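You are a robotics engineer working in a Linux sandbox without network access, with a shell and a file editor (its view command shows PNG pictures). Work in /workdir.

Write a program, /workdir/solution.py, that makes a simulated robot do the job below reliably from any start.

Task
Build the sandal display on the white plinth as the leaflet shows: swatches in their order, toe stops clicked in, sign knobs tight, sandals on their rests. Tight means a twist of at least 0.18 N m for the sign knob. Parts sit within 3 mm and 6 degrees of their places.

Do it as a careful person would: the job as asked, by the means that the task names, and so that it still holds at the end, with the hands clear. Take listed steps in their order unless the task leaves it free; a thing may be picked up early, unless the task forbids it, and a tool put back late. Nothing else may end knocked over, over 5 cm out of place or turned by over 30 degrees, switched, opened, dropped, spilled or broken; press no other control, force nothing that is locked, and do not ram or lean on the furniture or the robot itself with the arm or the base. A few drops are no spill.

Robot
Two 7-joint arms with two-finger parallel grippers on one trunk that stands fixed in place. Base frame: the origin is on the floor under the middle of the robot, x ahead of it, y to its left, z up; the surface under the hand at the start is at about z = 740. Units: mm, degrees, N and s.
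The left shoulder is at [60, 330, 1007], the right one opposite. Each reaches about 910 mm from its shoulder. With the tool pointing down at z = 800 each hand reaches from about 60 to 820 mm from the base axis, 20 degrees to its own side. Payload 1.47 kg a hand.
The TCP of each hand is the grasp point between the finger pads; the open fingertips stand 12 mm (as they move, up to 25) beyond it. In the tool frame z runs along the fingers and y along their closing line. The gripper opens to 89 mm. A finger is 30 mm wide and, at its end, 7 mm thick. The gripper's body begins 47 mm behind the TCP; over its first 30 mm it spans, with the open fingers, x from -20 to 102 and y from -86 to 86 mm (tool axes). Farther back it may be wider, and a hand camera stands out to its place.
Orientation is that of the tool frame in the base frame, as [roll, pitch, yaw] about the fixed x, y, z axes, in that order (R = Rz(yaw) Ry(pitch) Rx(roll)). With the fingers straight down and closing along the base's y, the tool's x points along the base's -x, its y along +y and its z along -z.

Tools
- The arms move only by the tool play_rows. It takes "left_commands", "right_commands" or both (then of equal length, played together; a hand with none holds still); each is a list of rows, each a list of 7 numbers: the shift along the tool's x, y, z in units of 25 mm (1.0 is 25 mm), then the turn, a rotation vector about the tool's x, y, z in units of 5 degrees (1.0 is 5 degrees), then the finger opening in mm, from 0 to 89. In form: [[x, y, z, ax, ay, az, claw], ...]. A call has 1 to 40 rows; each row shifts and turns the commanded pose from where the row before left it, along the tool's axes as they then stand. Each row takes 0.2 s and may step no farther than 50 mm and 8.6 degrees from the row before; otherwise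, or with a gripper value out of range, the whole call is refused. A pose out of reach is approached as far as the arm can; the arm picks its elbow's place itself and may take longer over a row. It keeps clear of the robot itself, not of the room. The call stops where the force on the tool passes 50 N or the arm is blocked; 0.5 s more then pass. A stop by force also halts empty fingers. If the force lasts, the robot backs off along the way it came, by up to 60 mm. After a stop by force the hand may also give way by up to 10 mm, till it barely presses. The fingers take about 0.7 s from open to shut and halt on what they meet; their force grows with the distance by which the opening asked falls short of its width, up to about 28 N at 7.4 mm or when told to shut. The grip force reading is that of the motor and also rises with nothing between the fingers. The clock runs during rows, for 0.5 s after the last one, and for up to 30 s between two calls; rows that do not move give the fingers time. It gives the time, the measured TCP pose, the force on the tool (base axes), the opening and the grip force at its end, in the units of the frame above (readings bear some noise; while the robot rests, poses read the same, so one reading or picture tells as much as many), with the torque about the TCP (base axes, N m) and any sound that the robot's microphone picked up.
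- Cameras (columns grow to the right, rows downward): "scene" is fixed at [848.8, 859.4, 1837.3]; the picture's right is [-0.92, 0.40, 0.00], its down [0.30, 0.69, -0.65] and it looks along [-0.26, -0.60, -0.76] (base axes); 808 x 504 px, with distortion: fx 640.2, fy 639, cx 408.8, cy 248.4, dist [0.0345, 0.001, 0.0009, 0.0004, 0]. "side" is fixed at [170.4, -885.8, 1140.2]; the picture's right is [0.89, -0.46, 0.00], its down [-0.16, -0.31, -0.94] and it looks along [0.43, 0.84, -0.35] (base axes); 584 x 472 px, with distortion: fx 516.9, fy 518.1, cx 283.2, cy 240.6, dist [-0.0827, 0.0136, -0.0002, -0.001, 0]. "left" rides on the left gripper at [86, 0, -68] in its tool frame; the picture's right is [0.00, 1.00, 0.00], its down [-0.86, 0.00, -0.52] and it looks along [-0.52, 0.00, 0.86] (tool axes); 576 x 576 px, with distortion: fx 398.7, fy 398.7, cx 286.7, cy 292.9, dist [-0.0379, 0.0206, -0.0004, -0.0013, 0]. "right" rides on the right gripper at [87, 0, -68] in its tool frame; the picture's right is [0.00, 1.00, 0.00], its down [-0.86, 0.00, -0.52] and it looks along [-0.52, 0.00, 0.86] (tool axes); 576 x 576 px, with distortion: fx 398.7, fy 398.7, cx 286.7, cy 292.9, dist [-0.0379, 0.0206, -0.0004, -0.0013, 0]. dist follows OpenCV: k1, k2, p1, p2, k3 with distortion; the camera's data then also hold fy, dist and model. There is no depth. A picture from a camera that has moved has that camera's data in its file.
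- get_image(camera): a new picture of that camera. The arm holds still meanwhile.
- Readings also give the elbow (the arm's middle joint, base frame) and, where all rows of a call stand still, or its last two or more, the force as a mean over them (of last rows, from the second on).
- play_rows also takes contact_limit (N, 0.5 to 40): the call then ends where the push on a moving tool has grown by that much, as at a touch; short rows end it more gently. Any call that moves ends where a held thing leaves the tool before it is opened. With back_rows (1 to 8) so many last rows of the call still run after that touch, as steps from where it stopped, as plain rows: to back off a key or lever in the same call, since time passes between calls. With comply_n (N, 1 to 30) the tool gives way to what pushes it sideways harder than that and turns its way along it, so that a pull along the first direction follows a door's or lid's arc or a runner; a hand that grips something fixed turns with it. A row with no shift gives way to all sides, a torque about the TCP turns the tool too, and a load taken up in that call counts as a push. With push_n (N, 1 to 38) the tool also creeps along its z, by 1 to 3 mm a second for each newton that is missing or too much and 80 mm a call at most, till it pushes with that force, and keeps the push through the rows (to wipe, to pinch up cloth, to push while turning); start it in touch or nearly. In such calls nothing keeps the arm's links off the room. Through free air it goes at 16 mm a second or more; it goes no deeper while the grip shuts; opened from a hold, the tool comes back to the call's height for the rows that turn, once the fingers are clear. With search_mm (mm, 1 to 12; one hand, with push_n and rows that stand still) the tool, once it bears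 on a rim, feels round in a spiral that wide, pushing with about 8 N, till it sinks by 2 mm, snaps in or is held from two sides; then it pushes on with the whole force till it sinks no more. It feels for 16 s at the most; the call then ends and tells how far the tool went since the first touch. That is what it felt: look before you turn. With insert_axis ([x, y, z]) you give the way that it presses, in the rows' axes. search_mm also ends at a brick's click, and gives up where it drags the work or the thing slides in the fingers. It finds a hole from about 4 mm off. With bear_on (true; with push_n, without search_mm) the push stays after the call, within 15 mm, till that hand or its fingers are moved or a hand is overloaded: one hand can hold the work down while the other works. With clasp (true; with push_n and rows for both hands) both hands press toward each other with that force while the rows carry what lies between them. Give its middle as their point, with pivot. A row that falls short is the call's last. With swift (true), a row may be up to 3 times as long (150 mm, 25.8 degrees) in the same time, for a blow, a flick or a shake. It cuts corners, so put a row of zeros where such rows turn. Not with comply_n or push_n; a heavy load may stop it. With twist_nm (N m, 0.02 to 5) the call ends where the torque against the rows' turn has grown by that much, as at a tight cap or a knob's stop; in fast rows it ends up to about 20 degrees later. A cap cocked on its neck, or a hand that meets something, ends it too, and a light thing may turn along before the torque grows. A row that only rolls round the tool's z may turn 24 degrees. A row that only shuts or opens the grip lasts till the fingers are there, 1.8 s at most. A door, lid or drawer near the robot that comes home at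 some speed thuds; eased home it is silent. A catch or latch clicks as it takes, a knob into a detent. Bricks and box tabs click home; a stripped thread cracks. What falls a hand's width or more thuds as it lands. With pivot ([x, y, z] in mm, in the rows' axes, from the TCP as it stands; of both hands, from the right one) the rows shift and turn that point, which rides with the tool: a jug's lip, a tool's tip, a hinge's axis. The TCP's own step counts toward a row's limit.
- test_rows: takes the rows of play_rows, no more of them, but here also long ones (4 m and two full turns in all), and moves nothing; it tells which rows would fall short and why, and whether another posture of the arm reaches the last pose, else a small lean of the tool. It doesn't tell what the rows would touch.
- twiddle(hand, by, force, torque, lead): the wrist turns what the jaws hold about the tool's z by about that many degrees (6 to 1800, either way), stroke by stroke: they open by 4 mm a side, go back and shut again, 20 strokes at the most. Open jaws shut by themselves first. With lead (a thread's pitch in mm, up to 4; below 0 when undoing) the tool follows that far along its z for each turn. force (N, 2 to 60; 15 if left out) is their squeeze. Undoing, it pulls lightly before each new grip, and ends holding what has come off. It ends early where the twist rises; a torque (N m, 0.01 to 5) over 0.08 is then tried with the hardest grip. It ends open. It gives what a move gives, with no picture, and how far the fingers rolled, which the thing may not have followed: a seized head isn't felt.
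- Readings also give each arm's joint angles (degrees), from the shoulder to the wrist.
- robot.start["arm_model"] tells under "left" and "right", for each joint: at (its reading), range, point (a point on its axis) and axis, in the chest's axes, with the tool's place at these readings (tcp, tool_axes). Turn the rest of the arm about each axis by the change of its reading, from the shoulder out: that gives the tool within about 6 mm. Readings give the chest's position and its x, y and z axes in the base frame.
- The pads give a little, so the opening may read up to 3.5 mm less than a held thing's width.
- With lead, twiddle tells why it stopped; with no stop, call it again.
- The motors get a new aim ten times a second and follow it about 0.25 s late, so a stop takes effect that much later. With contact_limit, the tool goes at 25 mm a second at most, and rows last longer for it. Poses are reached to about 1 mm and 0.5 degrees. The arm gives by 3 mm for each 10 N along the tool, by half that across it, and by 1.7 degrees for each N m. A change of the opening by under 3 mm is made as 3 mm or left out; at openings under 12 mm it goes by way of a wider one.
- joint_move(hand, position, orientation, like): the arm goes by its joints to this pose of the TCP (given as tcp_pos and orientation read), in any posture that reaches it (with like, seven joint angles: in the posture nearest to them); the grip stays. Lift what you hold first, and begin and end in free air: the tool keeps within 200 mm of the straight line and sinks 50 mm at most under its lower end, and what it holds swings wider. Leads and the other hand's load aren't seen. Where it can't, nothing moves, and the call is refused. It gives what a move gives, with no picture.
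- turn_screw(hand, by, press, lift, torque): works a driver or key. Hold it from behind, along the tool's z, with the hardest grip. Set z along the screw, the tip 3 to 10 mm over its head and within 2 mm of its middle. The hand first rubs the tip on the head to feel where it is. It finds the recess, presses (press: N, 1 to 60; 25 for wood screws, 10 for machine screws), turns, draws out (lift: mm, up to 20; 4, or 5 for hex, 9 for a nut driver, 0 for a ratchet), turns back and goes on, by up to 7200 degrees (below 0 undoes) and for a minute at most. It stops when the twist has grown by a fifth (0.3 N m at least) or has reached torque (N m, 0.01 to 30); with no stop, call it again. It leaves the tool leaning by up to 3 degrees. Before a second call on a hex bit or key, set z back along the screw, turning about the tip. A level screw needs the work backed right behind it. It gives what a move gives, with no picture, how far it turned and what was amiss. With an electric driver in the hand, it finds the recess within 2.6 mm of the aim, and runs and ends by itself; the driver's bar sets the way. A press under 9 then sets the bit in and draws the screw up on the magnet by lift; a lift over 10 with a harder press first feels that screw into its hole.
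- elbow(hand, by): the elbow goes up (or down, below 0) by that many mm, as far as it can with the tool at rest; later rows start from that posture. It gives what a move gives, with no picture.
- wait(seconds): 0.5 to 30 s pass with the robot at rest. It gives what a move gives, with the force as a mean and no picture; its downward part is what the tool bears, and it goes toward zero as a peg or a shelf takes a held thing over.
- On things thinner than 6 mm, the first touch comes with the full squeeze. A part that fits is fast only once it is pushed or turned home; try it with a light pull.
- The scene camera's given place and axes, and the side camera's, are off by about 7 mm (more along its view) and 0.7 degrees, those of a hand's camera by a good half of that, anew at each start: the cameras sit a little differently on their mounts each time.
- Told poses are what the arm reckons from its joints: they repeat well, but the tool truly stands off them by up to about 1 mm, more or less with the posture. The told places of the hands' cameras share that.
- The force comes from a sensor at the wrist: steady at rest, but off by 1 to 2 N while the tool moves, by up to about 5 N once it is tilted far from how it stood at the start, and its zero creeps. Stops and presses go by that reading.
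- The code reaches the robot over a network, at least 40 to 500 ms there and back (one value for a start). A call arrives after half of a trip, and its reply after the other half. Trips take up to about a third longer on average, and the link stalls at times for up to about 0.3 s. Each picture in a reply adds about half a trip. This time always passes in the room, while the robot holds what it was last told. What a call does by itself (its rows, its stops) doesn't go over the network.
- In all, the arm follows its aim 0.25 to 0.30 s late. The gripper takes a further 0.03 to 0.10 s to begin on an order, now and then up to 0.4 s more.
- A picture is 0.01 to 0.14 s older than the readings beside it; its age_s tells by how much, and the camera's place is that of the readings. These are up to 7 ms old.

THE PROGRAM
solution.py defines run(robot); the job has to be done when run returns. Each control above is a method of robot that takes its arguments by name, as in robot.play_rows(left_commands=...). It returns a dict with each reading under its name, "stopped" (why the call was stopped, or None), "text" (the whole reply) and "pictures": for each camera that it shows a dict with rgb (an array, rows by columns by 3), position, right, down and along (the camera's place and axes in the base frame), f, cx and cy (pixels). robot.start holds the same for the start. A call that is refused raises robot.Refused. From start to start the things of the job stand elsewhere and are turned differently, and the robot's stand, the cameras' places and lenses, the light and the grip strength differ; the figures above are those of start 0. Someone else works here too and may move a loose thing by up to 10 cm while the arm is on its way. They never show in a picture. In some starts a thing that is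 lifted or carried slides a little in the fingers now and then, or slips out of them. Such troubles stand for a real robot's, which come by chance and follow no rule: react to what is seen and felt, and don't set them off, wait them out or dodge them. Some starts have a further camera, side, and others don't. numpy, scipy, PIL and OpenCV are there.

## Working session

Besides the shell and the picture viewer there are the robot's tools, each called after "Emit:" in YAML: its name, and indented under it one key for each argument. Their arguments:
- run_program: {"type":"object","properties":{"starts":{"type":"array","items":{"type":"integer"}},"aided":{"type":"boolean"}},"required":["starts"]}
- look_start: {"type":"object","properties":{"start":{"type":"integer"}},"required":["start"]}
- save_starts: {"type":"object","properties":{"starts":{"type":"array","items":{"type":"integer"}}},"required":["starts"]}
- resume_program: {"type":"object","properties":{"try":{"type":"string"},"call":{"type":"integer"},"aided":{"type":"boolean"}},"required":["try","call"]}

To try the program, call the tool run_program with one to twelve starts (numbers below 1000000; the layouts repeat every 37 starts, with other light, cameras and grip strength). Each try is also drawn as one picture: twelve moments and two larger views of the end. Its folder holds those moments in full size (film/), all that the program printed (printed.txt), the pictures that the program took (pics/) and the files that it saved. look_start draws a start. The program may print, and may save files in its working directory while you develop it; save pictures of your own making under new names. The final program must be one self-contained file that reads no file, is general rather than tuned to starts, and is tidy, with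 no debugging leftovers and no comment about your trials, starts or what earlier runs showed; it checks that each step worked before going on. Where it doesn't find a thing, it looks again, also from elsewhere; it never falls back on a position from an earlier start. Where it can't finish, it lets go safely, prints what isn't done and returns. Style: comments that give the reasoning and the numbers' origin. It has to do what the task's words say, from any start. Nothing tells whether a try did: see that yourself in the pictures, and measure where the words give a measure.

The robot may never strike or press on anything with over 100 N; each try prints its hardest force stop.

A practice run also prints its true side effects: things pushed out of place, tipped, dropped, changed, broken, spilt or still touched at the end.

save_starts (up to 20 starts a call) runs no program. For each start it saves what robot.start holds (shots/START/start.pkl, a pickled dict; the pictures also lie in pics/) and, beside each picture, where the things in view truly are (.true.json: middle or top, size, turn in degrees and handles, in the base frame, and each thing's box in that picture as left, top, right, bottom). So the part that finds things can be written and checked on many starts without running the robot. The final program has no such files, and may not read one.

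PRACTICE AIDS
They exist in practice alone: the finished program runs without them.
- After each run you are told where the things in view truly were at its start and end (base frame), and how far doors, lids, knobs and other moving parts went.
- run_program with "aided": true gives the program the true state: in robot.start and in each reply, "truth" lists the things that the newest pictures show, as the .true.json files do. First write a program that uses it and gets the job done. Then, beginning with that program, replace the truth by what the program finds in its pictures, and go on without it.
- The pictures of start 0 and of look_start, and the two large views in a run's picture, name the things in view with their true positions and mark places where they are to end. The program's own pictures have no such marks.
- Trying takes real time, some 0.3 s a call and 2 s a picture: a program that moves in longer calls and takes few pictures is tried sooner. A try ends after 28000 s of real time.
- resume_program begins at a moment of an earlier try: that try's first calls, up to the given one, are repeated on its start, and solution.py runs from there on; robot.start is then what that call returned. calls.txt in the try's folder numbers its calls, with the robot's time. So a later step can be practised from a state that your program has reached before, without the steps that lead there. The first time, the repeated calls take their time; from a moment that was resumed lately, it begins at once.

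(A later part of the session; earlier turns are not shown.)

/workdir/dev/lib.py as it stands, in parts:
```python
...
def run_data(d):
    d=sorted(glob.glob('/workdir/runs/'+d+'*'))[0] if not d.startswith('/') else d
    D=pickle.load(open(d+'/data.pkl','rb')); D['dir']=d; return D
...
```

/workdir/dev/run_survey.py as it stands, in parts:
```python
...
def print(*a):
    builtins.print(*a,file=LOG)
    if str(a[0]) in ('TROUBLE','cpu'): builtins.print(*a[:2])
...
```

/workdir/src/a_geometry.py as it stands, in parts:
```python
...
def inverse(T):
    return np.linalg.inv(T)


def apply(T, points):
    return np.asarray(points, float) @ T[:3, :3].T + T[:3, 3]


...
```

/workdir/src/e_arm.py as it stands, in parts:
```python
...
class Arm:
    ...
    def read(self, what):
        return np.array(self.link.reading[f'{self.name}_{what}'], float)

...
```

```bash
cd /workdir; cat src/j_builder.py src/z_run.py; cat dev/full.py
```

```text
# ----------------------------------------------------------------------------------------------
# Building: the leaflet's steps, with the two-handed press of a toe stop and the turning of a knob.
# ----------------------------------------------------------------------------------------------

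SIDES = {1: 'left', -1: 'right'}
POST_HEIGHT = {1: 55.0, -1: 85.0}      # the leaflet has the short post on the left
SLOT_DEPTH = 11.0
SIGN_Z, ROD_TOP = 134.5, 205.0         # on the poles' shoulders
KNOB_Z, THREAD = 190.5, 6.0            # a knob's foot when tight, and how far it is screwed down (pitch 1 mm)
SAG = pose((-0.6, 0, 1.3), spin(Y * -5))       # a rest hangs toe down by the play of its tenon
SANDAL_X = 3.5
STOP_PROUD = 2.8                       # a toe stop's shoulder over the rest before it clicks
TIGHT = 0.24                           # N m: the 0.18 asked for, and the torque reading's scatter twice over


class Builder(Porter):
    def __init__(self, robot):
        super().__init__(robot)
        self.swatches = {colour: swatch(colour) for colour in PRINTED}
        self.holder, self.ticket, self.sign = holder(), ticket(), sign()
        self.posts = {1: post('short post', POST_HEIGHT[1]), -1: post('long post', POST_HEIGHT[-1])}
        self.rests, self.stops, self.poles, self.knobs = (
            {side: make(f'{word} {name}') for side, word in SIDES.items()}
            for make, name in ((rest, 'shoe rest'), (stop, 'toe stop'), (pole, 'sign pole'), (knob, 'sign knob')))
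        self.sandals = {side: sandal(f'{word} sandal', side) for side, word in SIDES.items()}
        groups = (self.swatches, self.posts, self.rests, self.stops, self.poles, self.knobs, self.sandals)
        self.parts = [self.holder, self.ticket, self.sign] + [part for group in groups for part in group.values()]
        self.order = []

    def steps(self):
        """The leaflet's steps in their order, as words and what does them."""
        steps = [('finding the plinth and the parts, and reading the leaflet', self.take_stock)]
        steps += [(f'swatch {k + 1} of 5', functools.partial(self.set_swatch, k)) for k in range(len(WELLS))]
        steps += [('ticket holder', self.set_holder), ('ticket', self.set_ticket)]
        for words, work in (('post', self.set_post), ('shoe rest', self.set_rest), ('toe stop', self.set_stop),
                            ('sign pole', self.set_pole), ('sign', None), ('sign knob', self.set_knob),
                            ('sandal', self.set_sandal)):
            steps += [(f'{word} {words}', functools.partial(work, side)) for side, word in SIDES.items()] if work else [
                (words, self.set_sign)]
        return steps

    def take_stock(self):
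        views = self.find_kit()
        # These come standing in their racks; each is looked at before it is gripped.
        racked = [(self.ticket, pose((-144.5, 406, -13), spin(Y * 4)))]
        for side in SIDES:
            racked += [(self.posts[side], pose((20, side * RACK_Y, -14))), (self.poles[side], pose((75, side * RACK_Y, -14))),
                       (self.stops[side], pose((-35, side * RACK_Y, 6))),
                       (self.rests[side], pose((-9.9, side * PEG_Y, -3), spin(Y * -3.5)))]
        for part, T in racked:
            part.pose, part.sure = self.kit @ T, True
        for group in ([*self.sandals.values(), self.sign],
                      [part for part in self.swatches.values() if part.colour != 'black'],
                      [self.holder, self.swatches['black'], *self.knobs.values()]):
            self.spot(group, views)
        leftward = [0 if part.pose is None else part.pose[1, 3] - self.kit[1, 3] for part in self.knobs.values()]
        if leftward[0] < leftward[1]:
            self.knobs[1].pose, self.knobs[-1].pose = self.knobs[-1].pose, self.knobs[1].pose
        self.unseen = self.unseen[:0]
        self.order = self.read_leaflet()

    def on_plinth(self, part, x, y, z, depth, **options):
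        return Place(self.kit @ pose((x, y, z)) @ part.alike(), depth, **options)

    def set_swatch(self, k):
        part = self.swatches[self.order[k]]
        self.bring(part, self.on_plinth(part, *WELLS[k], -SEAT_DEPTH, SEAT_DEPTH))

    def set_holder(self):
        self.bring(self.holder, self.on_plinth(self.holder, *RECESS, -SEAT_DEPTH, SEAT_DEPTH, fine=True))

    def set_ticket(self):
        """It keeps its print toward the robot, as it has in its stand.

        The slot's play would let it lean by 7 degrees. Put against one rim with a slight lean that
        way, it has its foot on the same side and stays within half of that."""
        leaning = pose((0, 0, 26 - SLOT_DEPTH), spin(Y * 2))
        self.holder.pose = max(self.holder.pose @ self.holder.alike(), key=lambda T: T[:3, 0] @ self.kit[:3, 0])
        self.bring(self.ticket, Place(leaning[None], SLOT_DEPTH, self.holder, settles=pose(R=spin(Y * -2)), nudge=0.8 * X))

    def set_post(self, side):
        self.bring(self.posts[side], self.on_plinth(self.posts[side], 0, side * POST_Y, 0, 22.5))

    def rest_place(self, side):
        return self.on_plinth(self.rests[side], 0, side * POST_Y, POST_HEIGHT[side], 18, settles=SAG)

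    def set_rest(self, side):
        self.rests[side].play = (0.5, 0.5, 0.3, 0.7, 0.7, 5)
        self.bring(self.rests[side], self.rest_place(side))

    def set_stop(self, side):
        part, base, snaps = self.stops[side], self.rests[side], self.link.snaps
        loose = Place(pose(TOE_HOLE + Z * STOP_PROUD) @ part.alike(), 8.5 - STOP_PROUD, base, wobbly=True)
        for _ in range(3):
            self.bring(part, loose)
            if self.link.snaps == snaps:
                self.click(part, base, self.rest_place(side).goals()[0])
            if self.link.snaps > snaps:
                self.square(base, self.rest_place(side))
                part.pose = base.pose @ pose(TOE_HOLE)
                return
            part.sure = False
        raise Trouble(f'the {part.name} does not click in')

    def fingertip_poses(self, arm, point, normal, leans, obstacles):
        """Poses in which the shut fingers touch a point of a face with their lowest edge, the easiest first."""
        rolls, leans = np.reshape(np.meshgrid(np.arange(-165, 166, 15), leans), (2, -1))
        axes = tool_axes(arm.bearing(point) + rolls, leans)
        tips = oblong(15, 7, fingertip(0)) @ np.swapaxes(axes, 1, 2)
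        heights = tips @ normal
        touching = heights < heights.min(1, keepdims=True) + 2
        contact = (tips * touching[..., None]).sum(1) / touching.sum(1, keepdims=True)
        tools = pose(point - contact + normal * (contact @ normal - heights.min(1))[:, None], axes)
        gaps, strain = np.transpose([arm.room(shifted(tools, Z * up), hand_boxes(0), obstacles) for up in (8, APPROACH)], (1, 0, 2))
        cost = np.where(gaps.min(0) > 4, 10 * strain.max(0) + 0.1 * np.abs(leans) + np.abs(rolls) / 60, np.inf)
        return [(cost[k], tools[k]) for k in np.argsort(cost) if np.isfinite(cost[k])]

    def pressing_poses(self, stop_top, heel, normal, without):
        """Which arm presses and which holds down, and their poses: the easiest pairs that keep clear of each other."""
        pairs, around = [], self.surroundings(without)
        for presser in self.arms:
            helper = self.other(presser)
            for cost, tool in self.fingertip_poses(presser, stop_top, Z, (0,), around)[:10]:
                taken = grown(np.vstack([presser.body(shifted(tool, Z * up), hand_boxes(0)) for up in (0, 30)]), 20)
                for more, other in self.fingertip_poses(helper, heel, normal, (0, 15, 25, 35, -15, -25), np.vstack([around, taken]))[:2]:
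                    pairs.append((cost + more, presser, tool, helper, other))
        return [pair[1:] for pair in sorted(pairs, key=lambda pair: pair[0])]

    def click(self, part, base, level):
        """Press a toe stop home. The toe hangs free, so the other hand holds the heel down meanwhile."""
        level = pose(level[:3, 3], spin(Z * yaw_of(base.pose)))
        top, heel = apply(level, [TOE_HOLE + Z * (24 + STOP_PROUD), (90, 0, rest_top(90))])
        normal = level[:3, :3] @ spin(Y * -REST_SLOPE) @ Z
        for presser, tool, helper, other in self.pressing_poses(top, heel, normal, [part, base])[:8]:
            try:
                self.use(presser)
                self.go(presser, shifted(tool, Z * 30), 0.0)
                self.go(helper, shifted(other, Z * 30), 0.0)
                break
            except Trouble as trouble:
                log('  click poses', trouble)  #DEV
        else:
            raise Trouble(f'the hands find no room to press the {part.name} in')
        hands, homes = (presser, helper), [shifted(tool, Z * 1.5), other]
        helper.straight_to(other, mm=2.5)
        helper.settle(other)
        presser.straight_to(homes[0], mm=6, contact_limit=TOUCH)
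        presser.settle(pose((*tool[:2, 3], presser.tool()[2, 3]), tool[:3, :3]))
        zeros, aimed, snaps = [arm.read('contact_force')[2] for arm in hands], np.zeros((2, 3)), self.link.snaps

        def both(shifts, count):
            rows = {f'{arm.name}_commands': arm.shift_rows(by, np.linalg.norm(by) / count * 1.001)[:count] + arm.still(2)
                    for arm, by in zip(hands, shifts)}
            return self.link.call('play_rows', **rows)['stopped']

        # Each arm gives by about 0.6 mm for each newton, and sideways too. The steps make up for
        # that, so that the rest stays level. The robot would break off at 50 N.
        for _ in range(24):
            forces = [arm.read('contact_force')[2] - zero for arm, zero in zip(hands, zeros)]
            if self.link.snaps > snaps or forces[0] > 39:
                log('  press', np.round(forces, 1), [(arm.tool() - home)[:3, 3] for arm, home in zip(hands, homes)], self.link.snaps - snaps, presser.width())  #DEV
                break
            shifts = 0.7 * np.array([(home - arm.tool())[:3, 3] for arm, home in zip(hands, homes)])
            shifts[0, 2] = -2.5
            shifts[1, 2] = np.clip(shifts[1, 2] - 2.0 * (forces[0] > 1.5), -4, 1) * (forces[1] < 42)
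            aimed += shifts
            if both(shifts, 2):
                aimed[:] = 0
                break
        both(-aimed + [Z * 4, Z * 0.01], 8)
        presser.straight_to(shifted(tool, Z * 30))
        helper.shift(Z * 14, mm=2)
        helper.straight_to(shifted(other, Z * 30))
        self.park(helper)

    def square(self, part, place):
        """Turn a rest straight on its post, if need be, by shutting the fingers on it."""
        for _ in range(3):
            points = apply(part.pose, [(-130, 0, 5), (0, 0, 26), (90, 0, 42)])
            arm = self.use(self.nearer(part.middle()))
            if not self.confirm(part, self.look(arm, points, 290, from_new_side([], 0), [part]), part.play):
                raise Trouble(f'the {part.name} is no longer on its post')
            askew = wrap(yaw_of(part.pose) - yaw_of(self.kit))
            log('askew', askew, truth_error(part))  #DEV
            if abs(askew) < 1.2:
                return
            seen, part.pose = part.pose, place.goals()[0] @ place.settles
            errand = self.plan(part, Place(part.pose[None]))
            if not errand:
                part.pose = seen
                break
            tool = part.pose @ errand.grip.tool
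            errand.arm.follow(errand.way, errand.opening)
            errand.arm.straight_to(tool, mm=6, contact_limit=6)
            errand.arm.settle(tool)
            errand.arm.grip(0)
            errand.arm.grip(errand.opening)
            self.withdraw(errand.arm)
        if not place.has(part):
            raise Trouble(f'the {part.name} stays askew')

    def set_pole(self, side):
        self.bring(self.poles[side], self.on_plinth(self.poles[side], POLE_X, side * POLE_Y, 0, 27, wobbly=True))

    def set_sign(self):
        self.sign.play = (1.5, 1.5, 0.2, 0.2, 1, 0.7)
        self.bring(self.sign, self.on_plinth(self.sign, POLE_X, 0, SIGN_Z, ROD_TOP - SIGN_Z, wobbly=True))

    def set_knob(self, side):
        part = self.knobs[side]
        end = np.sign(self.sign.pose[:3, 1] @ self.kit[:3, 1]) * side * POLE_Y
        loose = pose((0, end, KNOB_Z + THREAD - SIGN_Z)) @ part.alike()
        self.bring(part, Place(loose, ROD_TOP - KNOB_Z - THREAD, self.sign, wobbly=True, fine=True))
        self.tighten(part)

    def stroke_for(self, part):
        """An arm over a knob, and the stroke that it has: the tool's pose at its start, and its angle.

        Where the knob is too far for an upright hand, the hand leans and circles round it."""
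        foot, obstacles = part.pose[:3, 3], self.surroundings([part, self.sign])
        rolls = np.arange(160, -161, -8)
        for lean, arm in itertools.product((0, 10, 20, 30, 38), sorted(self.arms, key=lambda a: abs(a.shoulder[1] - foot[1]))):
            axes = tool_axes(arm.bearing(foot) + rolls, lean)
            tools = pose(foot + Z * (4.5 + 15 * np.sin(np.radians(lean))) - fingertip(27) * axes[..., 2], axes)
            posture = Posture(arm.shoulder, tools)
            free = arm.room(shifted(tools, Z * -THREAD), hand_boxes(27, 37), obstacles)[0] > 1.8
            free &= (posture.stretch < 632) & (np.abs(posture.roll) < 165)
            runs = [list(run) for good, run in itertools.groupby(range(len(rolls)), free.__getitem__) if good]
            run = max(runs, key=len, default=[])
            while len(run) > 11:
                way = self.way_to(self.use(arm), backed(tools[run[0]], APPROACH), 37.0)
                if way and arm.reaches(way + [Stance.near(tools[k], way[-1].heading + rolls[k] - rolls[run[0]]) for k in run[::3] + run[-1:]]):
                    arm.follow(way, 37.0)
                    log('stroke', arm.name, lean, rolls[run[0]], rolls[run[-1]])  #DEV
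                    return arm, tools[run[0]], float(rolls[run[0]] - rolls[run[-1]])
                run = run[2:-2]
        raise Trouble(f'no hand can turn the {part.name}')

    def tighten(self, part):
        """Screw a knob down, stroke by stroke, and then ease it on till the wrist feels it tight."""
        arm, start, stroke = self.stroke_for(part)
        before = part.pose
        if not self.confirm(part, self.snap(arm), (2, 2, 0.3, 0.2, 0.2, 1)):
            raise Trouble(f'the {part.name} is no longer on its rod')
        centre, start = part.pose[:3, 3], shifted(start, (part.pose - before)[:3, 3] * (1, 1, 0))

        def turn(degrees, per_row, still=1, **options):
            here, count = arm.tool(), max(1, int(np.ceil(abs(degrees) / per_row)))
            poses = np.array([turned(here, spin(Z * degrees * k / count), centre) for k in range(1, count + 1)])
            return arm.play(rows_through(here, poses, arm.opening) + arm.still(still), **options)

        def twist():
            return (arm.read('ft_torque') + np.cross(arm.tool()[:3, 3] - centre, arm.read('contact_force')) / 1000)[2]

        def gone():
            return heading - arm.stance().heading

        arm.straight_to(start, mm=6, contact_limit=6)
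        heading, total, felt = arm.stance().heading, 0.0, []

        def tight():
            """Two readings show it, or the pads have been slipping for a while at a lesser twist that will do."""
            return len(felt) > 1 and (np.mean(felt[-2:]) > TIGHT or np.sum(np.array(felt) > TIGHT - 0.04) > 14)

        while not tight() and total < 360 * (THREAD + 3):
            arm.settle(shifted(start, Z * -min(total / 360, THREAD)), 0.6)
            arm.play(arm.still(3))
            zero = twist()
            arm.grip(0)
            if not -4 < arm.width() - 27 < 2:
                break
            seated = bool(felt) or bool(turn(-stroke, ROW_DEGREES, twist_nm=0.1)['stopped'])
            log('  stroke', round(total), round(gone()), round(twist() - zero, 3), arm.read('contact_force'), (arm.tool() - start)[:3, 3], seated)  #DEV
            while seated and not tight() and gone() < stroke - 4:
                turn(-4, 4, still=3)
                felt.append(twist() - zero)
            log('  ease', round(gone()), np.round(np.array(felt) * 100).astype(int).tolist()) if seated else 0  #DEV
            if np.max(felt, initial=0) < 0.08:
                felt = []                      # something else had stopped the stroke
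            total += gone()
            arm.grip(37)
            if not tight():
                turn(gone(), 24, swift=True)
        arm.grip(37)
        self.withdraw(arm)
        part.pose = shifted(part.pose, Z * -THREAD)
        if not tight():
            raise Trouble(f'the {part.name} does not get tight')

    def set_sandal(self, side):
        """The leaflet's plan has the middle of the sandal over the post."""
        on_slope = pose((SANDAL_X, 0, rest_top(SANDAL_X)), spin(Y * -REST_SLOPE))
        self.bring(self.sandals[side], Place(on_slope[None], base=self.rests[side]))

    def clear_hands(self):
        for work in [self.recover] + [functools.partial(self.park, arm) for arm in self.arms]:
            try:
                work()
            except Trouble as trouble:
                print(f'While taking the hands away: {trouble}.')


def run(robot):
    builder = Builder(robot)
    steps = builder.steps()
    try:
        while steps:
            steps[0][1]()
            steps.pop(0)
    except Trouble as trouble:
        print(f'Stopped: {trouble}. Not done: {", ".join(words for words, _ in steps)}.')
    else:
        print('The sandal display is built.')
    builder.clear_hands()


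# ---- development harness ----
import pickle, io, time, base64, traceback, zlib
np.set_printoptions(suppress=True, precision=1, linewidth=250, legacy='1.25')
DEV = dict(calls=0, t=0, views=[], shows=[], truth={}, states={}, builder=None)
LOGF = open('log.txt', 'w')
def log(*a):
    print('%4d %4.0f' % (DEV['calls'], DEV['t']), *[round(float(x), 2) if isinstance(x, (float, np.floating)) else x for x in a], file=LOGF, flush=True)
class Counting:
    def __init__(self, robot): self.r, self.start, self.Refused = robot, robot.start, robot.Refused
    def __getattr__(self, name):
        def call(**k):
            DEV['calls'] += 1
            reply = getattr(self.r, name)(**k)
            DEV['t'] = reply.get('t', DEV['t'])
            if name == 'test_rows' and 'fall short' in reply['text']: log('    test_rows:', reply['text'][:150].replace('\n', ' ').replace('hand would fall short',''))
            return reply
        return call
def trace(name, arguments, reply):
    extra = [x for x in reply['text'].split('\n') if x and not x.startswith(('t:', 'left_', 'right_', 'chest', 'stops so far', 'stopped')) and 'joints allow' not in x]
    stopped = reply.get('stopped')
    if stopped and 'changed by as much' in stopped: stopped = None
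    if name != 'get_image' and (stopped or extra): log('    >', name, (stopped or '')[:200], [x[:160] for x in extra])
    if reply.get('truth') is not None and name == 'get_image': DEV['truth'] = reply['truth']
def keep(view, arm, bench):
    DEV['views'].append(dict(call=DEV['calls'], hand=arm.name, told=view.told, told_tool=view.told_tool, opening=view.opening, focal=view.focal, centre=view.centre, dist=view.dist, others=view.others, truth=DEV['truth']))
def show(part, T, view, bench, text):
    m = Match(part.shape, T, view, (), 2); size = 260
    uv = view.project(apply(T, part.shape.vertices)); uv = np.clip(uv, -50, 626); c = (uv.min(0) + uv.max(0)) / 2; r = min(np.ptp(uv, axis=0).max() / 2 + 35, 320); s = size / (2 * r)
    M = np.array([[s, 0, size / 2 - s * c[0]], [0, s, size / 2 - s * c[1]]])
    im = cv2.warpAffine(((view.rgb / 255.) ** 0.7 * 255).astype(np.uint8), M, (size, size), flags=cv2.INTER_CUBIC)
    for p, st, o in zip(m.pixels, m.strength, m.offset):
        q = M[:, :2] @ p + M[:, 2]; good = st * np.exp(-.5 * (o / 1.2) ** 2) > 0.35
        cv2.circle(im, (int(q[0] * 8), int(q[1] * 8)), 7, (0, 255, 0) if good else (255, 0, 255), -1, cv2.LINE_AA, 3)
    for k, t in enumerate(('%d %s' % (DEV['calls'], part.name), text)): cv2.putText(im, t, (3, 13 + 14 * k), 0, 0.45, (255, 255, 0), 1)
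    DEV['shows'].append((DEV['calls'], part.name, text, cv2.imencode('.jpg', im[..., ::-1])[1].tobytes()))
def truth_error(part, T=None):
    T = part.pose if T is None else T
    if T is None or not DEV['truth']: return ''
    key = part.name.split()[-1]; c = corners(part.shape.boxes).reshape(-1, 3); p = apply(T, (c.min(0) + c.max(0)) / 2)
    near = [t for t in DEV['truth'] if key in t['name']]
    if not near: return ''
    t = min(near, key=lambda t: np.linalg.norm(p - t['centre']))
    return '{err %s tilt %.0f/%.0f yaw %.0f/%.0f}' % (p - t['centre'], angle(T[:3, 2], Z), t['tilt'], yaw_of(T), t['yaw'])
def state_of(b):
    return dict(kit=b.kit, leaflet=b.leaflet, unseen=b.unseen, order=b.order, seats=[dict(a.seat.__dict__) for a in b.arms], openings=[a.opening for a in b.arms],
                parts={p.name: {k: v for k, v in p.__dict__.items() if k in ('pose', 'sure', 'lost_at', 'play', 'home')} for p in b.parts}, call=DEV['calls'])
RESUME = None
LAST = None
def run(robot):
    t0 = time.process_time(); first = 0; state = None
    if RESUME:
        first, state, start = pickle.loads(zlib.decompress(base64.b64decode(RESUME))); DEV['calls'] = state['call']
        for k, v in start.items(): robot.start.setdefault(k, v)
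    DEV['start'] = {k: v for k, v in robot.start.items() if k not in ('pictures', 'truth', 'text')}
    b = DEV['builder'] = Builder(Counting(robot)); steps = b.steps(); result = 'DONE'
    if state:
        b.kit, b.leaflet, b.unseen, b.order = state['kit'], state['leaflet'], state['unseen'], state['order']
        for a, s, o in zip(b.arms, state['seats'], state['openings']): a.seat.__dict__.update(s); a.opening = o
        for p in b.parts: p.__dict__.update(state['parts'][p.name])
    try:
        for k, (words, work) in list(enumerate(steps))[first:LAST]:
            DEV['states'][k] = pickle.loads(pickle.dumps(state_of(b))); log('=====', k, words)
            work()
        DEV['states'][k + 1] = state_of(b)
        if LAST is None: b.clear_hands()
    except Exception as e:
        result = 'FAILED at %d %s: %r' % (k, words, e); log(traceback.format_exc())
    DEV['final'] = state_of(b); DEV.pop('builder')
    pickle.dump(DEV, open('data.pkl', 'wb'))
    print(result, 'cpu %.0f t %.0f calls %d' % (time.process_time() - t0, DEV['t'], DEV['calls']))
# practice drops: DROPS maps a part's name to the number of carried rows after which the fingers open
DROPS = {}
_play = Arm.play
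def dropping_play(arm, rows, **options):
    name = arm.part.name if arm.part else None
    if name in DROPS and not options and np.abs(np.array(rows)[:, :6]).sum() > 0:
        if DROPS[name] < len(rows):
            k = DROPS.pop(name); wide = min(arm.span + 22, 89)
            rows = rows[:k] + [[*r[:6], wide] for r in rows[k:k + 2]] + [[0] * 6 + [wide]] * 2 + [[0] * 7] * 3
            reply = _play(arm, rows); log('DROPPED', name, apply(inverse(DEV['builder'].kit), apply(arm.tool() @ arm.held, arm.part.shape.middle)))
            return dict(reply, stopped='the held thing left the tool')
        DROPS[name] -= len(rows)
    return _play(arm, rows, **options)
Arm.play = dropping_play
```

```bash
cd /workdir; ls runs/026_start148 runs/026_start148/film; cat dev/exp.py; awk '$1>=240 && $1<=330' runs/026_start148/log.txt | cut -c1-260; sed -n 1,12p runs/026_start148/calls.txt | cut -c1-250
```

```text
runs/026_start148:
calls.txt
data.pkl
film
film.png
log.txt
pics
printed.txt
solution.py

runs/026_start148/film:
00_0s.png
01_27s.png
02_52s.png
03_76s.png
04_98s.png
05_149s.png
06_189s.png
07_237s.png
08_297s.png
09_349s.png
10_435s.png
11_538s.png
def experiment(b):
    rng = np.random.default_rng(int(abs(b.kit[0, 3] * 7 + b.kit[1, 3] * 1000)))
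    s = int(rng.choice([1, -1]))
    jobs = [(b.posts[s], lambda: b.set_post(s)), (b.posts[-s], lambda: b.set_post(-s)), (b.stops[s], None), (b.poles[s], lambda: b.set_pole(s)), (b.poles[-s], lambda: b.set_pole(-s)), (b.stops[-s], None),
            (b.ticket, None), (b.rests[s], lambda: b.set_rest(s)), (b.sandals[-s], None), (b.sign, b.set_sign)]
    class Got(Exception): pass
    def grab(part, place): raise Got(place)
    for part, work in jobs:
        try:
            place = None
            if work:
                b.bring = grab
                try: work()
                except Got as g: place = g.args[0]
            else:
                side = 1 if part.pose[1, 3] > b.kit[1, 3] else -1
                p = dict(stop=(-127, 50 * side, 75), sandal=(0, 50 * side, 100), ticket=(*RECESS, 20))[part.name.split()[-1]]
                place = Place(b.kit @ pose(p) @ part.alike())
            if not part.sure: b.locate(part)
            e = b.next_errand(part, place, False); DROPS[part.name] = int(rng.integers(4, 15))
            try:
                b.pick(e); b.put(e.arm, e.place, e.choice); log('not dropped'); DROPS.clear(); continue
            except Trouble as t: log('TROUBLE', t); b.recover()
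            if part.pose is not None or part.lost_at is None: continue
            x, y, _ = apply(inverse(b.kit), part.lost_at); first = DEV['calls']
            point, arm, views = apply(b.kit, (x, y, BOARD_Z)), b.use(b.nearer(part.lost_at)), []
            for _ in range(3): views.append(b.look(arm, point, 380, prefer=from_new_side(views, 40), leans=(0, 15, 30, 45)))
            T = [t for v in DEV['views'][-3:] for t in v['truth'] if part.name.split()[-1] in t['name']]
            known = [p.middle() for p in b.parts if p.pose is not None and p.name.split()[-1] == part.name.split()[-1]] + [c for n, c, *_ in DEV.setdefault('drops', []) if n.split()[-1] == part.name.split()[-1]]
            T = [t for t in T if all(np.linalg.norm(k - t['centre']) > 15 for k in known)]
            if not T: log('LOST', part.name); continue
            t = T[-1]; c = np.array(t['centre']); log('LIES', part.name, apply(inverse(b.kit), c), t['tilt'], t['yaw'], t['size'])
            b.unseen = np.vstack([b.unseen, box((-60, 60), (-60, 60), (-20, 25), pose(apply(inverse(b.kit), c)))]); views = []
            for _ in range(2): views.append(b.look(b.use(b.nearer(c)), c, 150 + 0.65 * part.shape.size.max(), from_new_side(views, 45), [part]))
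            DEV['drops'].append((part.name, c, t, part.lost_at, first, DEV['calls'], pickle.loads(pickle.dumps(state_of(b)))))
        except Trouble as t: log('GAVE UP', part.name, t); DROPS.clear()
Builder.steps = lambda b: [('stock', b.take_stock), ('experiment', lambda: experiment(b))]
 243  372 confirm right shoe rest 0.7 1248.32 [-0.2 -0.6 -0. ] [-0.1  0.5 -0. ]
 247  379 gripped right shoe rest 53.9 54 {err [ 1.2 -0.7  0.5] tilt 3/3 yaw -0/-180}
 248  383 DROPPED right shoe rest [ -30.9 -324.9  116.9]
 248  383 TROUBLE the right shoe rest did not come along
 260  397 LIES right shoe rest [ -31.5 -324.8   16.1] 4 -180.0 [240.0, 54.0, 47.0]
 274  414     > elbow  ['left hand out of reach, approached as far as the arm can: row 1']
 275  414 examine left sandal [('left sandal', 0.75, 1), ('left sandal', 0.73, 1)]
 275  414 located left sandal (array([-40.2, 213.5,  12.5]), 0.9, -2.1, '{err [ 1.  -1.3 -0.8] tilt 1/0 yaw -2/177}')
 276  414 plan left sandal left 2.3 grip 51 [33.   1.8 29.6] 0 open 67.0 headings -6 -5 way True
 280  421 confirm left sandal 0.54 1515.8 [-0.5 -0.   0.5] [-0.2  0.5 -0.2]
 282  426 gripped left sandal 50.4 51 {err [ 0.8 -1.3 -0.4] tilt 1/0 yaw -2/177}
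 286  430 in hand left sandal  0.14 3.7 0.43 850 [0.1 0.2 3.7] -6.1 {err [ 0.2  0.3 -0.5] tilt 0/1 yaw -0/179} {err [-0.2  0.1 -4.2] tilt 6/1 yaw -1/179}
 288  434 DROPPED left sandal [ -0.7  50.  133.5]
 291  439 TROUBLE the left sandal has slipped out
 304  456     > elbow  ['left hand out of reach, approached as far as the arm can: row 1']
 305  456 LIES left sandal [ -58.5 -225.8    9.1] 0 178.0 [230.0, 78.0, 51.0]
 323  482 examine sign [('sign', 0.64, 2), ('sign', 0.73, 1)]
 323  482 doubles [517. 492.]
 323  482 located sign (array([151.6, 291.2,  12.2]), 0.7, -2.6, '{err [ 0.3 -0.1 -0. ] tilt 1/0 yaw -3/-92}')
 324  482 plan sign left 2.8 grip 14 [ -0.  -12.7  54. ] 30 open 30.0 headings -116 -106 way True
 328  488 confirm sign 0.89 1144.01 [-0.  0.  0.] [ 0.  -0.3  0.1]
1 1.4 s test_rows
2 4.9 s play_rows
3 6.5 s elbow
4 6.7 s test_rows
5 8.6 s play_rows
6 8.9 s get_image
7 9.2 s test_rows
8 12.7 s play_rows
9 13.0 s get_image
10 13.3 s test_rows
11 16.9 s play_rows
12 17.1 s get_image
```

```bash
cd /workdir; cat dev/lib.py; cat dev/mock.py; cat dev/mockall.sh
```

```text
"the program's modules, for offline tests"
import glob,json,pickle,sys,os
for f in sorted(glob.glob('/workdir/src/[a-y]_*.py')): exec(compile(open(f).read(),f,'exec'))
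np.set_printoptions(suppress=True,precision=2,linewidth=200)
def save(name,rgb): cv2.imwrite('/workdir/v/'+name,np.ascontiguousarray(rgb[...,::-1]))
def sheet(ims,n):
    h=max(i.shape[0] for i in ims); w=max(i.shape[1] for i in ims)
    ims=[np.pad(i,((0,h-i.shape[0]),(0,w-i.shape[1]),(0,0))) for i in ims]
    while len(ims)%n: ims.append(np.zeros_like(ims[0]))
    return np.vstack([np.hstack(ims[i:i+n]) for i in range(0,len(ims),n)])
def label(im,t):
    im=np.ascontiguousarray(im); cv2.putText(im,str(t),(3,14),0,0.45,(255,0,255),1); return im
def old_view(png,opening=89,seat=None):
    c=json.load(open(png[:-4]+'.json')); c['rgb']=cv2.imread(png)[...,::-1].copy()
    cam=pose(c['position'],np.array([c['right'],c['down'],c['along']]).T)
    return View(c,cam@inverse(CAMERA),opening,seat or Seat())
def overlay(shape,T,view,obst=(),size=400,pad=12,gamma=0.7,dots=True,mask=False):
    "crop round the model with its visible edge points"
    m=Match(shape,T,view,grown(obst,-0.8) if len(obst) else obst,2)
    uv=view.project(apply(T,shape.vertices)); c=(uv.min(0)+uv.max(0))/2; r=min(np.ptp(uv,axis=0).max()/2+pad,300); s=size/(2*r)
    M=np.array([[s,0,size/2-s*c[0]],[0,s,size/2-s*c[1]]])
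    im=((view.rgb/255.)**gamma*255).astype(np.uint8)
    if mask: im=im//(2-view.open[...,None])
    im=cv2.warpAffine(im,M,(size,size),flags=cv2.INTER_CUBIC)
    if dots:
      for p,st,o in zip(m.pixels,m.strength,m.offset):
        q=(M[:,:2]@p+M[:,2]); good=st*np.exp(-.5*(o/1.2)**2)>0.35
        cv2.circle(im,(int(q[0]*8),int(q[1]*8)),9,(0,255,0) if good else (255,0,255),-1,cv2.LINE_AA,3)
    return im
def load_run(d):
    D=pickle.load(open(d+'/data.pkl','rb')); seats={}; V=[]
    for x in D['views']:
        v=View.__new__(View); v.__dict__.update(x)
        s=seats.setdefault(x['hand'],Seat()); s.__dict__.update(x['seat']); v.seat=s; v.update(); V.append(v)
    T={}
    for v in V:
        for t in v.truth or []: T.setdefault((t['name'],tuple(np.round(np.array(t['centre'])/8))),t)
    return D['kit'],V,list(T.values())
RUNS=sorted(glob.glob('/workdir/runs/021_*')+glob.glob('/workdir/runs/023_*'))
def crop(v,p,r,size=250,g=.55,text=''):
    p=np.asarray(p,float); c=v.project(p[None])[0]; rr=r*v.focal[0]/np.linalg.norm(p-v.eye); s=size/2/rr
    im=cv2.warpAffine(((v.rgb/255.)**g*255).astype(np.uint8),np.array([[s,0,size/2-s*c[0]],[0,s,size/2-s*c[1]]]),(size,size),flags=cv2.INTER_CUBIC)
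    return label(im,'%s d%.0f el%.0f'%(text,np.linalg.norm(p-v.eye),90-angle(v.eye-p,Z)))
def nearest(V,p,n=3): return sorted([v for v in V if v.shows(np.asarray(p,float)[None])[0]],key=lambda v:np.linalg.norm(v.eye-p))[:n]

def log(*a): pass
def trace(*a): pass
def keep(*a): pass
def show(*a): pass
def truth_error(*a): return ''
def run_data(d):
    d=sorted(glob.glob('/workdir/runs/'+d+'*'))[0] if not d.startswith('/') else d
    D=pickle.load(open(d+'/data.pkl','rb')); D['dir']=d; return D
def view_at(D,call):
    x=[v for v in D['views'] if v['call']==call][0]; v=View.__new__(View); v.__dict__.update(x)
    v.seat=Seat(); v.seat.__dict__.update(D['final']['seats'][x['hand']=='right'])
    f=sorted([p for p in glob.glob(D['dir']+'/pics/*.png') if not os.path.basename(p).startswith('000')],key=lambda p:int(os.path.basename(p).split('_')[0]))
    f=f[len(f)-len(D['views']):][[u['call'] for u in D['views']].index(call)]; assert x['hand'] in f
    v.rgb=cv2.GaussianBlur(cv2.imread(f)[...,::-1].copy(),(0,0),0.7); v.update(); return v
def offline(D,state=None):
    "a Builder in a saved state, with no robot behind it"
    class R: start=dict(D['start']); Refused=Exception
    b=Builder(R); s=D['final'] if state is None else D['states'][state]
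    b.kit,b.leaflet,b.unseen,b.order=s['kit'],s['leaflet'],s['unseen'],s['order']
    for a,x in zip(b.arms,s['seats']): a.seat.__dict__.update(x)
    for p in b.parts: p.__dict__.update(s['parts'][p.name])
    return b
"kinematic mock: runs the planner over the saved layouts without the simulator"
exec(open('/workdir/dev/lib.py').read())
import time,traceback
VERB=os.environ.get('V')
def log(*a):
    if VERB or a[0] in ('TROUBLE','stroke','  click poses'): print('   ',*a)
class Refused(Exception): pass
class Fake:
    Refused=Refused
    def __init__(s,n):
        s.start=pickle.load(open(f'/workdir/shots/{n}/start.pkl','rb')); s.r=dict(s.start); s.t=0; s.calls=0
    def setup(s,b): s.arms={a.name:a for a in b.arms}; s.T={a.name:a.told() for a in b.arms}; s.b=b
    def walk(s,h,rows):
        T=s.T[h]; out=[]
        for r in rows:
            T=T@pose(np.array(r[:3])*25,spin(np.array(r[3:6])*5)); out.append(T)
        return np.array(out)
    def test_rows(s,**k):
        (key,rows),=k.items(); h=key.split('_')[0]; s.calls+=1
        if len(rows)>40: raise Refused('long')
        P=Posture(s.arms[h].shoulder,s.walk(h,rows))
        return dict(text='ok' if np.isfinite(P.strain()).all() else 'fall short')
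    def play_rows(s,**k):
        s.calls+=1; n=0; s.r['text']=''; s.r['stopped']=None
        if len([h for h in s.T if h+'_commands' in k])==2:
            assert len(k['left_commands'])==len(k['right_commands']); s.r['text']='heard: snap'
        for h in s.T:
            rows=k.get(h+'_commands')
            if rows is None: continue
            R=np.array(rows); f=3 if k.get('swift') else 1
            assert 1<=len(rows)<=40 and np.linalg.norm(R[:,:3],axis=1).max()<=2*f and np.linalg.norm(R[:,3:6],axis=1).max()<=1.72*f,(R,)
            T=s.T[h]=s.walk(h,rows)[-1]; a=s.arms[h]; P=Posture(a.shoulder,T[None]); n=len(rows)
            j=list(s.r[h+'_joint angles']); j[6]=P.roll[0]*a.roll_sign
            s.r.update({h+'_tcp_pos':T[:3,3].tolist(),h+'_orientation':Rotation.from_matrix(T[:3,:3]).as_euler('xyz',degrees=True).tolist(),h+'_joint angles':j,h+'_elbow':P.elbow[0].tolist(),h+'_gripper_width':rows[-1][6] or (a.span if a.part else 27 if s.knob else 0)})
        s.t+=0.2*n+0.8; return dict(s.r)
    def elbow(s,**k): return dict(s.r)
    knob=False
Arm.holds=lambda s:True
Bench.snap=lambda s,a:type('V',(),dict(others=np.zeros((0,5,3)),tool=a.tool(),camera=a.tool()@CAMERA))()
Bench.confirm=lambda s,*a:True
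Porter.check_hold=lambda s,*a:None
def _loc(s,p): v=[]; s.close_look(p,v); s.close_look(p,v); p.sure=True
Bench.locate=_loc
def _t(s,p):
    a,T,st=s.stroke_for(p); p.pose=shifted(p.pose,Z*-6)
Builder.tighten=_t
def layout(n,f,b):
    T={}
    for x in glob.glob(f'/workdir/shots/{n}/pics/*.true.json'):
        for t in json.load(open(x))['things']: T[(t['name'],tuple(t['centre']))]=t
    T=list(T.values()); sp=[t for t in T if t['name']=='sign pole' and t['centre'][1]>0][0]
    b.kit=pose((sp['centre'][0]-75,sp['centre'][1]-410,765)); b.unseen=b.unseen[:0]; b.order=list(PRINTED)
    b.leaflet=grown(moved(leaflet_shape().boxes,pose((240,48,-25))),5)
    b.ticket.pose=b.kit@pose((-143.3,407,-13),spin(Y*3))
    for side in SIDES:
        b.posts[side].pose=b.kit@pose((20,side*RACK_Y,-14)); b.poles[side].pose=b.kit@pose((75,side*RACK_Y,-14)); b.stops[side].pose=b.kit@pose((-35,side*RACK_Y,6))
        b.rests[side].pose=b.kit@pose((-9.5,side*325,-3.4),spin(Y*-3)); b.knobs[side].pose=b.kit@pose((-190,side*350,-25))
    for p in b.parts: p.sure=p.pose is not None
    def put(p,t,yaw,tilt=np.eye(3)): p.pose=levelled(pose(t['centre'],tilt@spin(Z*yaw))@pose(-p.shape.middle),p)
    for t in T:
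        k=apply(inverse(b.kit),t['centre']); out=X*np.sign(k[0]) if abs(k[0]-10)-179>abs(k[1])-439 else Y*np.sign(k[1])
        if 'swatch' in t['name']:
            p=b.swatches[t['name'].split()[0]]; put(p,t,0,spin(np.cross(Z,out)*t['tilt']))
            low=apply(p.pose,p.shape.vertices)[:,2].min(); p.pose[2,3]+=max(0,740-low)
        if 'holder' in t['name']:
            b.holder.pose=pose(t['centre'],spin(Z*(t['yaw']+90))@spin(Y*t['tilt']))@pose(-b.holder.shape.middle)
        if 'sandal' in t['name']: put(b.sandals[int(np.sign(k[1]))],t,t['yaw']+180)
        if t['name']=='display sign': b.sign.pose=pose(t['centre'],spin(Z*(t['yaw']+90))@spin(Y*t['tilt']))@pose(-b.sign.shape.middle)
    for k,p in enumerate(b.parts):
        if p.pose is None: print('   unseen',p.name); p.pose=b.kit@pose((120+3*k,-200-9*k,-16))
for n in map(int,sys.argv[1:]):
    f=Fake(n); b=Builder(f); f.setup(b); layout(n,f,b); t0=time.time(); picks=[]
    pk=b.pick
    def pick(e): picks.append(e.part.name.split()[-2][:2]+e.part.name.split()[-1][:2]+e.arm.name[0].upper() if ' ' in e.part.name else e.part.name[:3]); pk(e)
    b.pick=pick
    for words,work in b.steps()[1:]:
        try: work()
        except Trouble as e: print('   FAILED',words,e)
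    print(n,b.kit[:2,3],'cpu %.0f t %.0f calls %d'%(time.time()-t0,f.t,f.calls),len(picks),' '.join(picks),flush=True)
cd /workdir; export OMP_NUM_THREADS=1; (python dev/mock.py $(seq 0 17) > /tmp/m1.txt 2>&1 &  python dev/mock.py $(seq 18 36) > /tmp/m2.txt 2>&1; wait); cat /tmp/m1.txt /tmp/m2.txt | grep -v "TROUBLE\|stroke" | cut -c1-${1:-200} | tail -90; grep -h stroke /tmp/m?.txt | awk '{print $3}' | sort | uniq -c
```

```bash
cd /workdir; cat runs/026_start148/printed.txt | cut -c1-1200; sed -n 280,306p runs/026_start148/calls.txt; python - <<'E'
exec(open('dev/lib.py').read())
D=run_data('026_start148')
for v in D['views']:
    T=[(t['name'],np.round(apply(inverse(D['final']['kit']),t['centre']),1).tolist()) for t in v['truth'] if t['name'] in('display sign','ticket holder') or 'sandal' in t['name']]
    if 235<v['call']<330: print(v['call'],v['hand'],T)
E
```

```text
DONE cpu 58 t 538 calls 359
280 421.1 s get_image
281 423.9 s play_rows
282 425.8 s play_rows
283 426.9 s play_rows
284 427.2 s test_rows
285 429.9 s play_rows
286 430.0 s get_image
287 431.5 s play_rows
288 434.2 s play_rows
289 435.4 s play_rows
290 436.5 s play_rows
291 438.6 s play_rows
292 440.4 s play_rows
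293 441.9 s play_rows
294 442.2 s test_rows
295 444.5 s play_rows
296 444.7 s get_image
297 445.1 s test_rows
298 447.6 s play_rows
299 447.8 s get_image
300 448.1 s test_rows
301 451.0 s play_rows
302 452.3 s elbow
303 455.1 s play_rows
304 456.1 s elbow
305 456.4 s get_image
306 456.7 s test_rows
236 left [('ticket holder', [-165.4, -437.9, -2.9]), ('chalk two-strap sandal', [-30.7, 221.2, 9.3]), ('chalk two-strap sandal', [-30.5, -219.8, 9.1]), ('display sign', [157.2, 305.3, 12.2])]
243 right [('ticket holder', [-165.4, -437.9, -2.9]), ('chalk two-strap sandal', [-30.7, 221.2, 9.3]), ('chalk two-strap sandal', [-30.5, -219.8, 9.1]), ('display sign', [157.2, 305.3, 12.2])]
254 right [('ticket holder', [-165.4, -437.9, -2.9]), ('chalk two-strap sandal', [-30.7, 221.2, 9.3]), ('chalk two-strap sandal', [-30.5, -219.8, 9.1]), ('display sign', [157.2, 305.3, 12.2])]
257 right [('ticket holder', [-165.4, -437.9, -2.9]), ('chalk two-strap sandal', [-30.7, 221.2, 9.3]), ('chalk two-strap sandal', [-30.5, -219.8, 9.1]), ('display sign', [157.2, 305.3, 12.2])]
260 right [('ticket holder', [-165.4, -437.9, -2.9]), ('chalk two-strap sandal', [-30.7, 221.2, 9.3]), ('chalk two-strap sandal', [-30.5, -219.8, 9.1]), ('display sign', [157.2, 305.3, 12.2])]
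263 right [('ticket holder', [-165.4, -437.9, -2.9]), ('chalk two-strap sandal', [-30.7, 221.2, 9.3]), ('chalk two-strap sandal', [-30.5, -219.8, 9.1]), ('display sign', [157.2, 305.3, 12.2])]
266 right [('ticket holder', [-165.4, -437.9, -2.9]), ('chalk two-strap sandal', [-30.7, 221.2, 9.3]), ('chalk two-strap sandal', [-30.5, -219.8, 9.1]), ('display sign', [157.2, 305.3, 12.2])]
271 left [('ticket holder', [-203.4, -436.9, -2.8]), ('chalk two-strap sandal', [-40.7, 215.2, 9.3]), ('chalk two-strap sandal', [-58.5, -225.8, 9.1]), ('display sign', [151.2, 291.3, 12.2])]
275 left [('ticket holder', [-203.4, -436.9, -2.8]), ('chalk two-strap sandal', [-40.7, 215.2, 9.3]), ('chalk two-strap sandal', [-58.5, -225.8, 9.1]), ('display sign', [151.2, 291.3, 12.2])]
280 left [('ticket holder', [-203.4, -436.9, -2.8]), ('chalk two-strap sandal', [-40.7, 215.2, 9.3]), ('chalk two-strap sandal', [-58.5, -225.8, 9.1]), ('display sign', [151.2, 291.3, 12.2])]
286 left [('ticket holder', [-203.4, -436.9, -2.8]), ('chalk two-strap sandal', [-0.6, 49.1, 140.2]), ('chalk two-strap sandal', [-58.5, -225.8, 9.1]), ('display sign', [151.2, 291.3, 12.2])]
296 left [('ticket holder', [-203.4, -436.9, -2.8]), ('chalk two-strap sandal', [7.4, 53.2, 46.2]), ('chalk two-strap sandal', [-58.5, -225.8, 9.1]), ('display sign', [151.2, 291.3, 12.2])]
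299 left [('ticket holder', [-203.4, -436.9, -2.8]), ('chalk two-strap sandal', [7.4, 53.2, 46.2]), ('chalk two-strap sandal', [-58.5, -225.8, 9.1]), ('display sign', [151.2, 291.3, 12.2])]
305 left [('ticket holder', [-203.4, -436.9, -2.8]), ('chalk two-strap sandal', [7.4, 53.2, 46.2]), ('chalk two-strap sandal', [-58.5, -225.8, 9.1]), ('display sign', [151.2, 291.3, 12.2])]
312 right [('ticket holder', [-203.4, -436.9, -2.8]), ('chalk two-strap sandal', [7.4, 53.2, 46.2]), ('chalk two-strap sandal', [-58.5, -225.8, 9.1]), ('display sign', [151.2, 291.3, 12.2])]
315 right [('ticket holder', [-203.4, -436.9, -2.8]), ('chalk two-strap sandal', [7.4, 53.2, 46.2]), ('chalk two-strap sandal', [-58.5, -225.8, 9.1]), ('display sign', [151.2, 291.3, 12.2])]
320 left [('ticket holder', [-203.4, -436.9, -2.8]), ('chalk two-strap sandal', [7.4, 53.2, 46.2]), ('chalk two-strap sandal', [-58.5, -225.8, 9.1]), ('display sign', [151.2, 291.3, 12.2])]
323 left [('ticket holder', [-203.4, -436.9, -2.8]), ('chalk two-strap sandal', [7.4, 53.2, 46.2]), ('chalk two-strap sandal', [-58.5, -225.8, 9.1]), ('display sign', [151.2, 291.3, 12.2])]
328 left [('ticket holder', [-203.4, -436.9, -2.8]), ('chalk two-strap sandal', [7.4, 53.2, 46.2]), ('chalk two-strap sandal', [-58.5, -225.8, 9.1]), ('display sign', [151.2, 291.3, 12.2])]
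```

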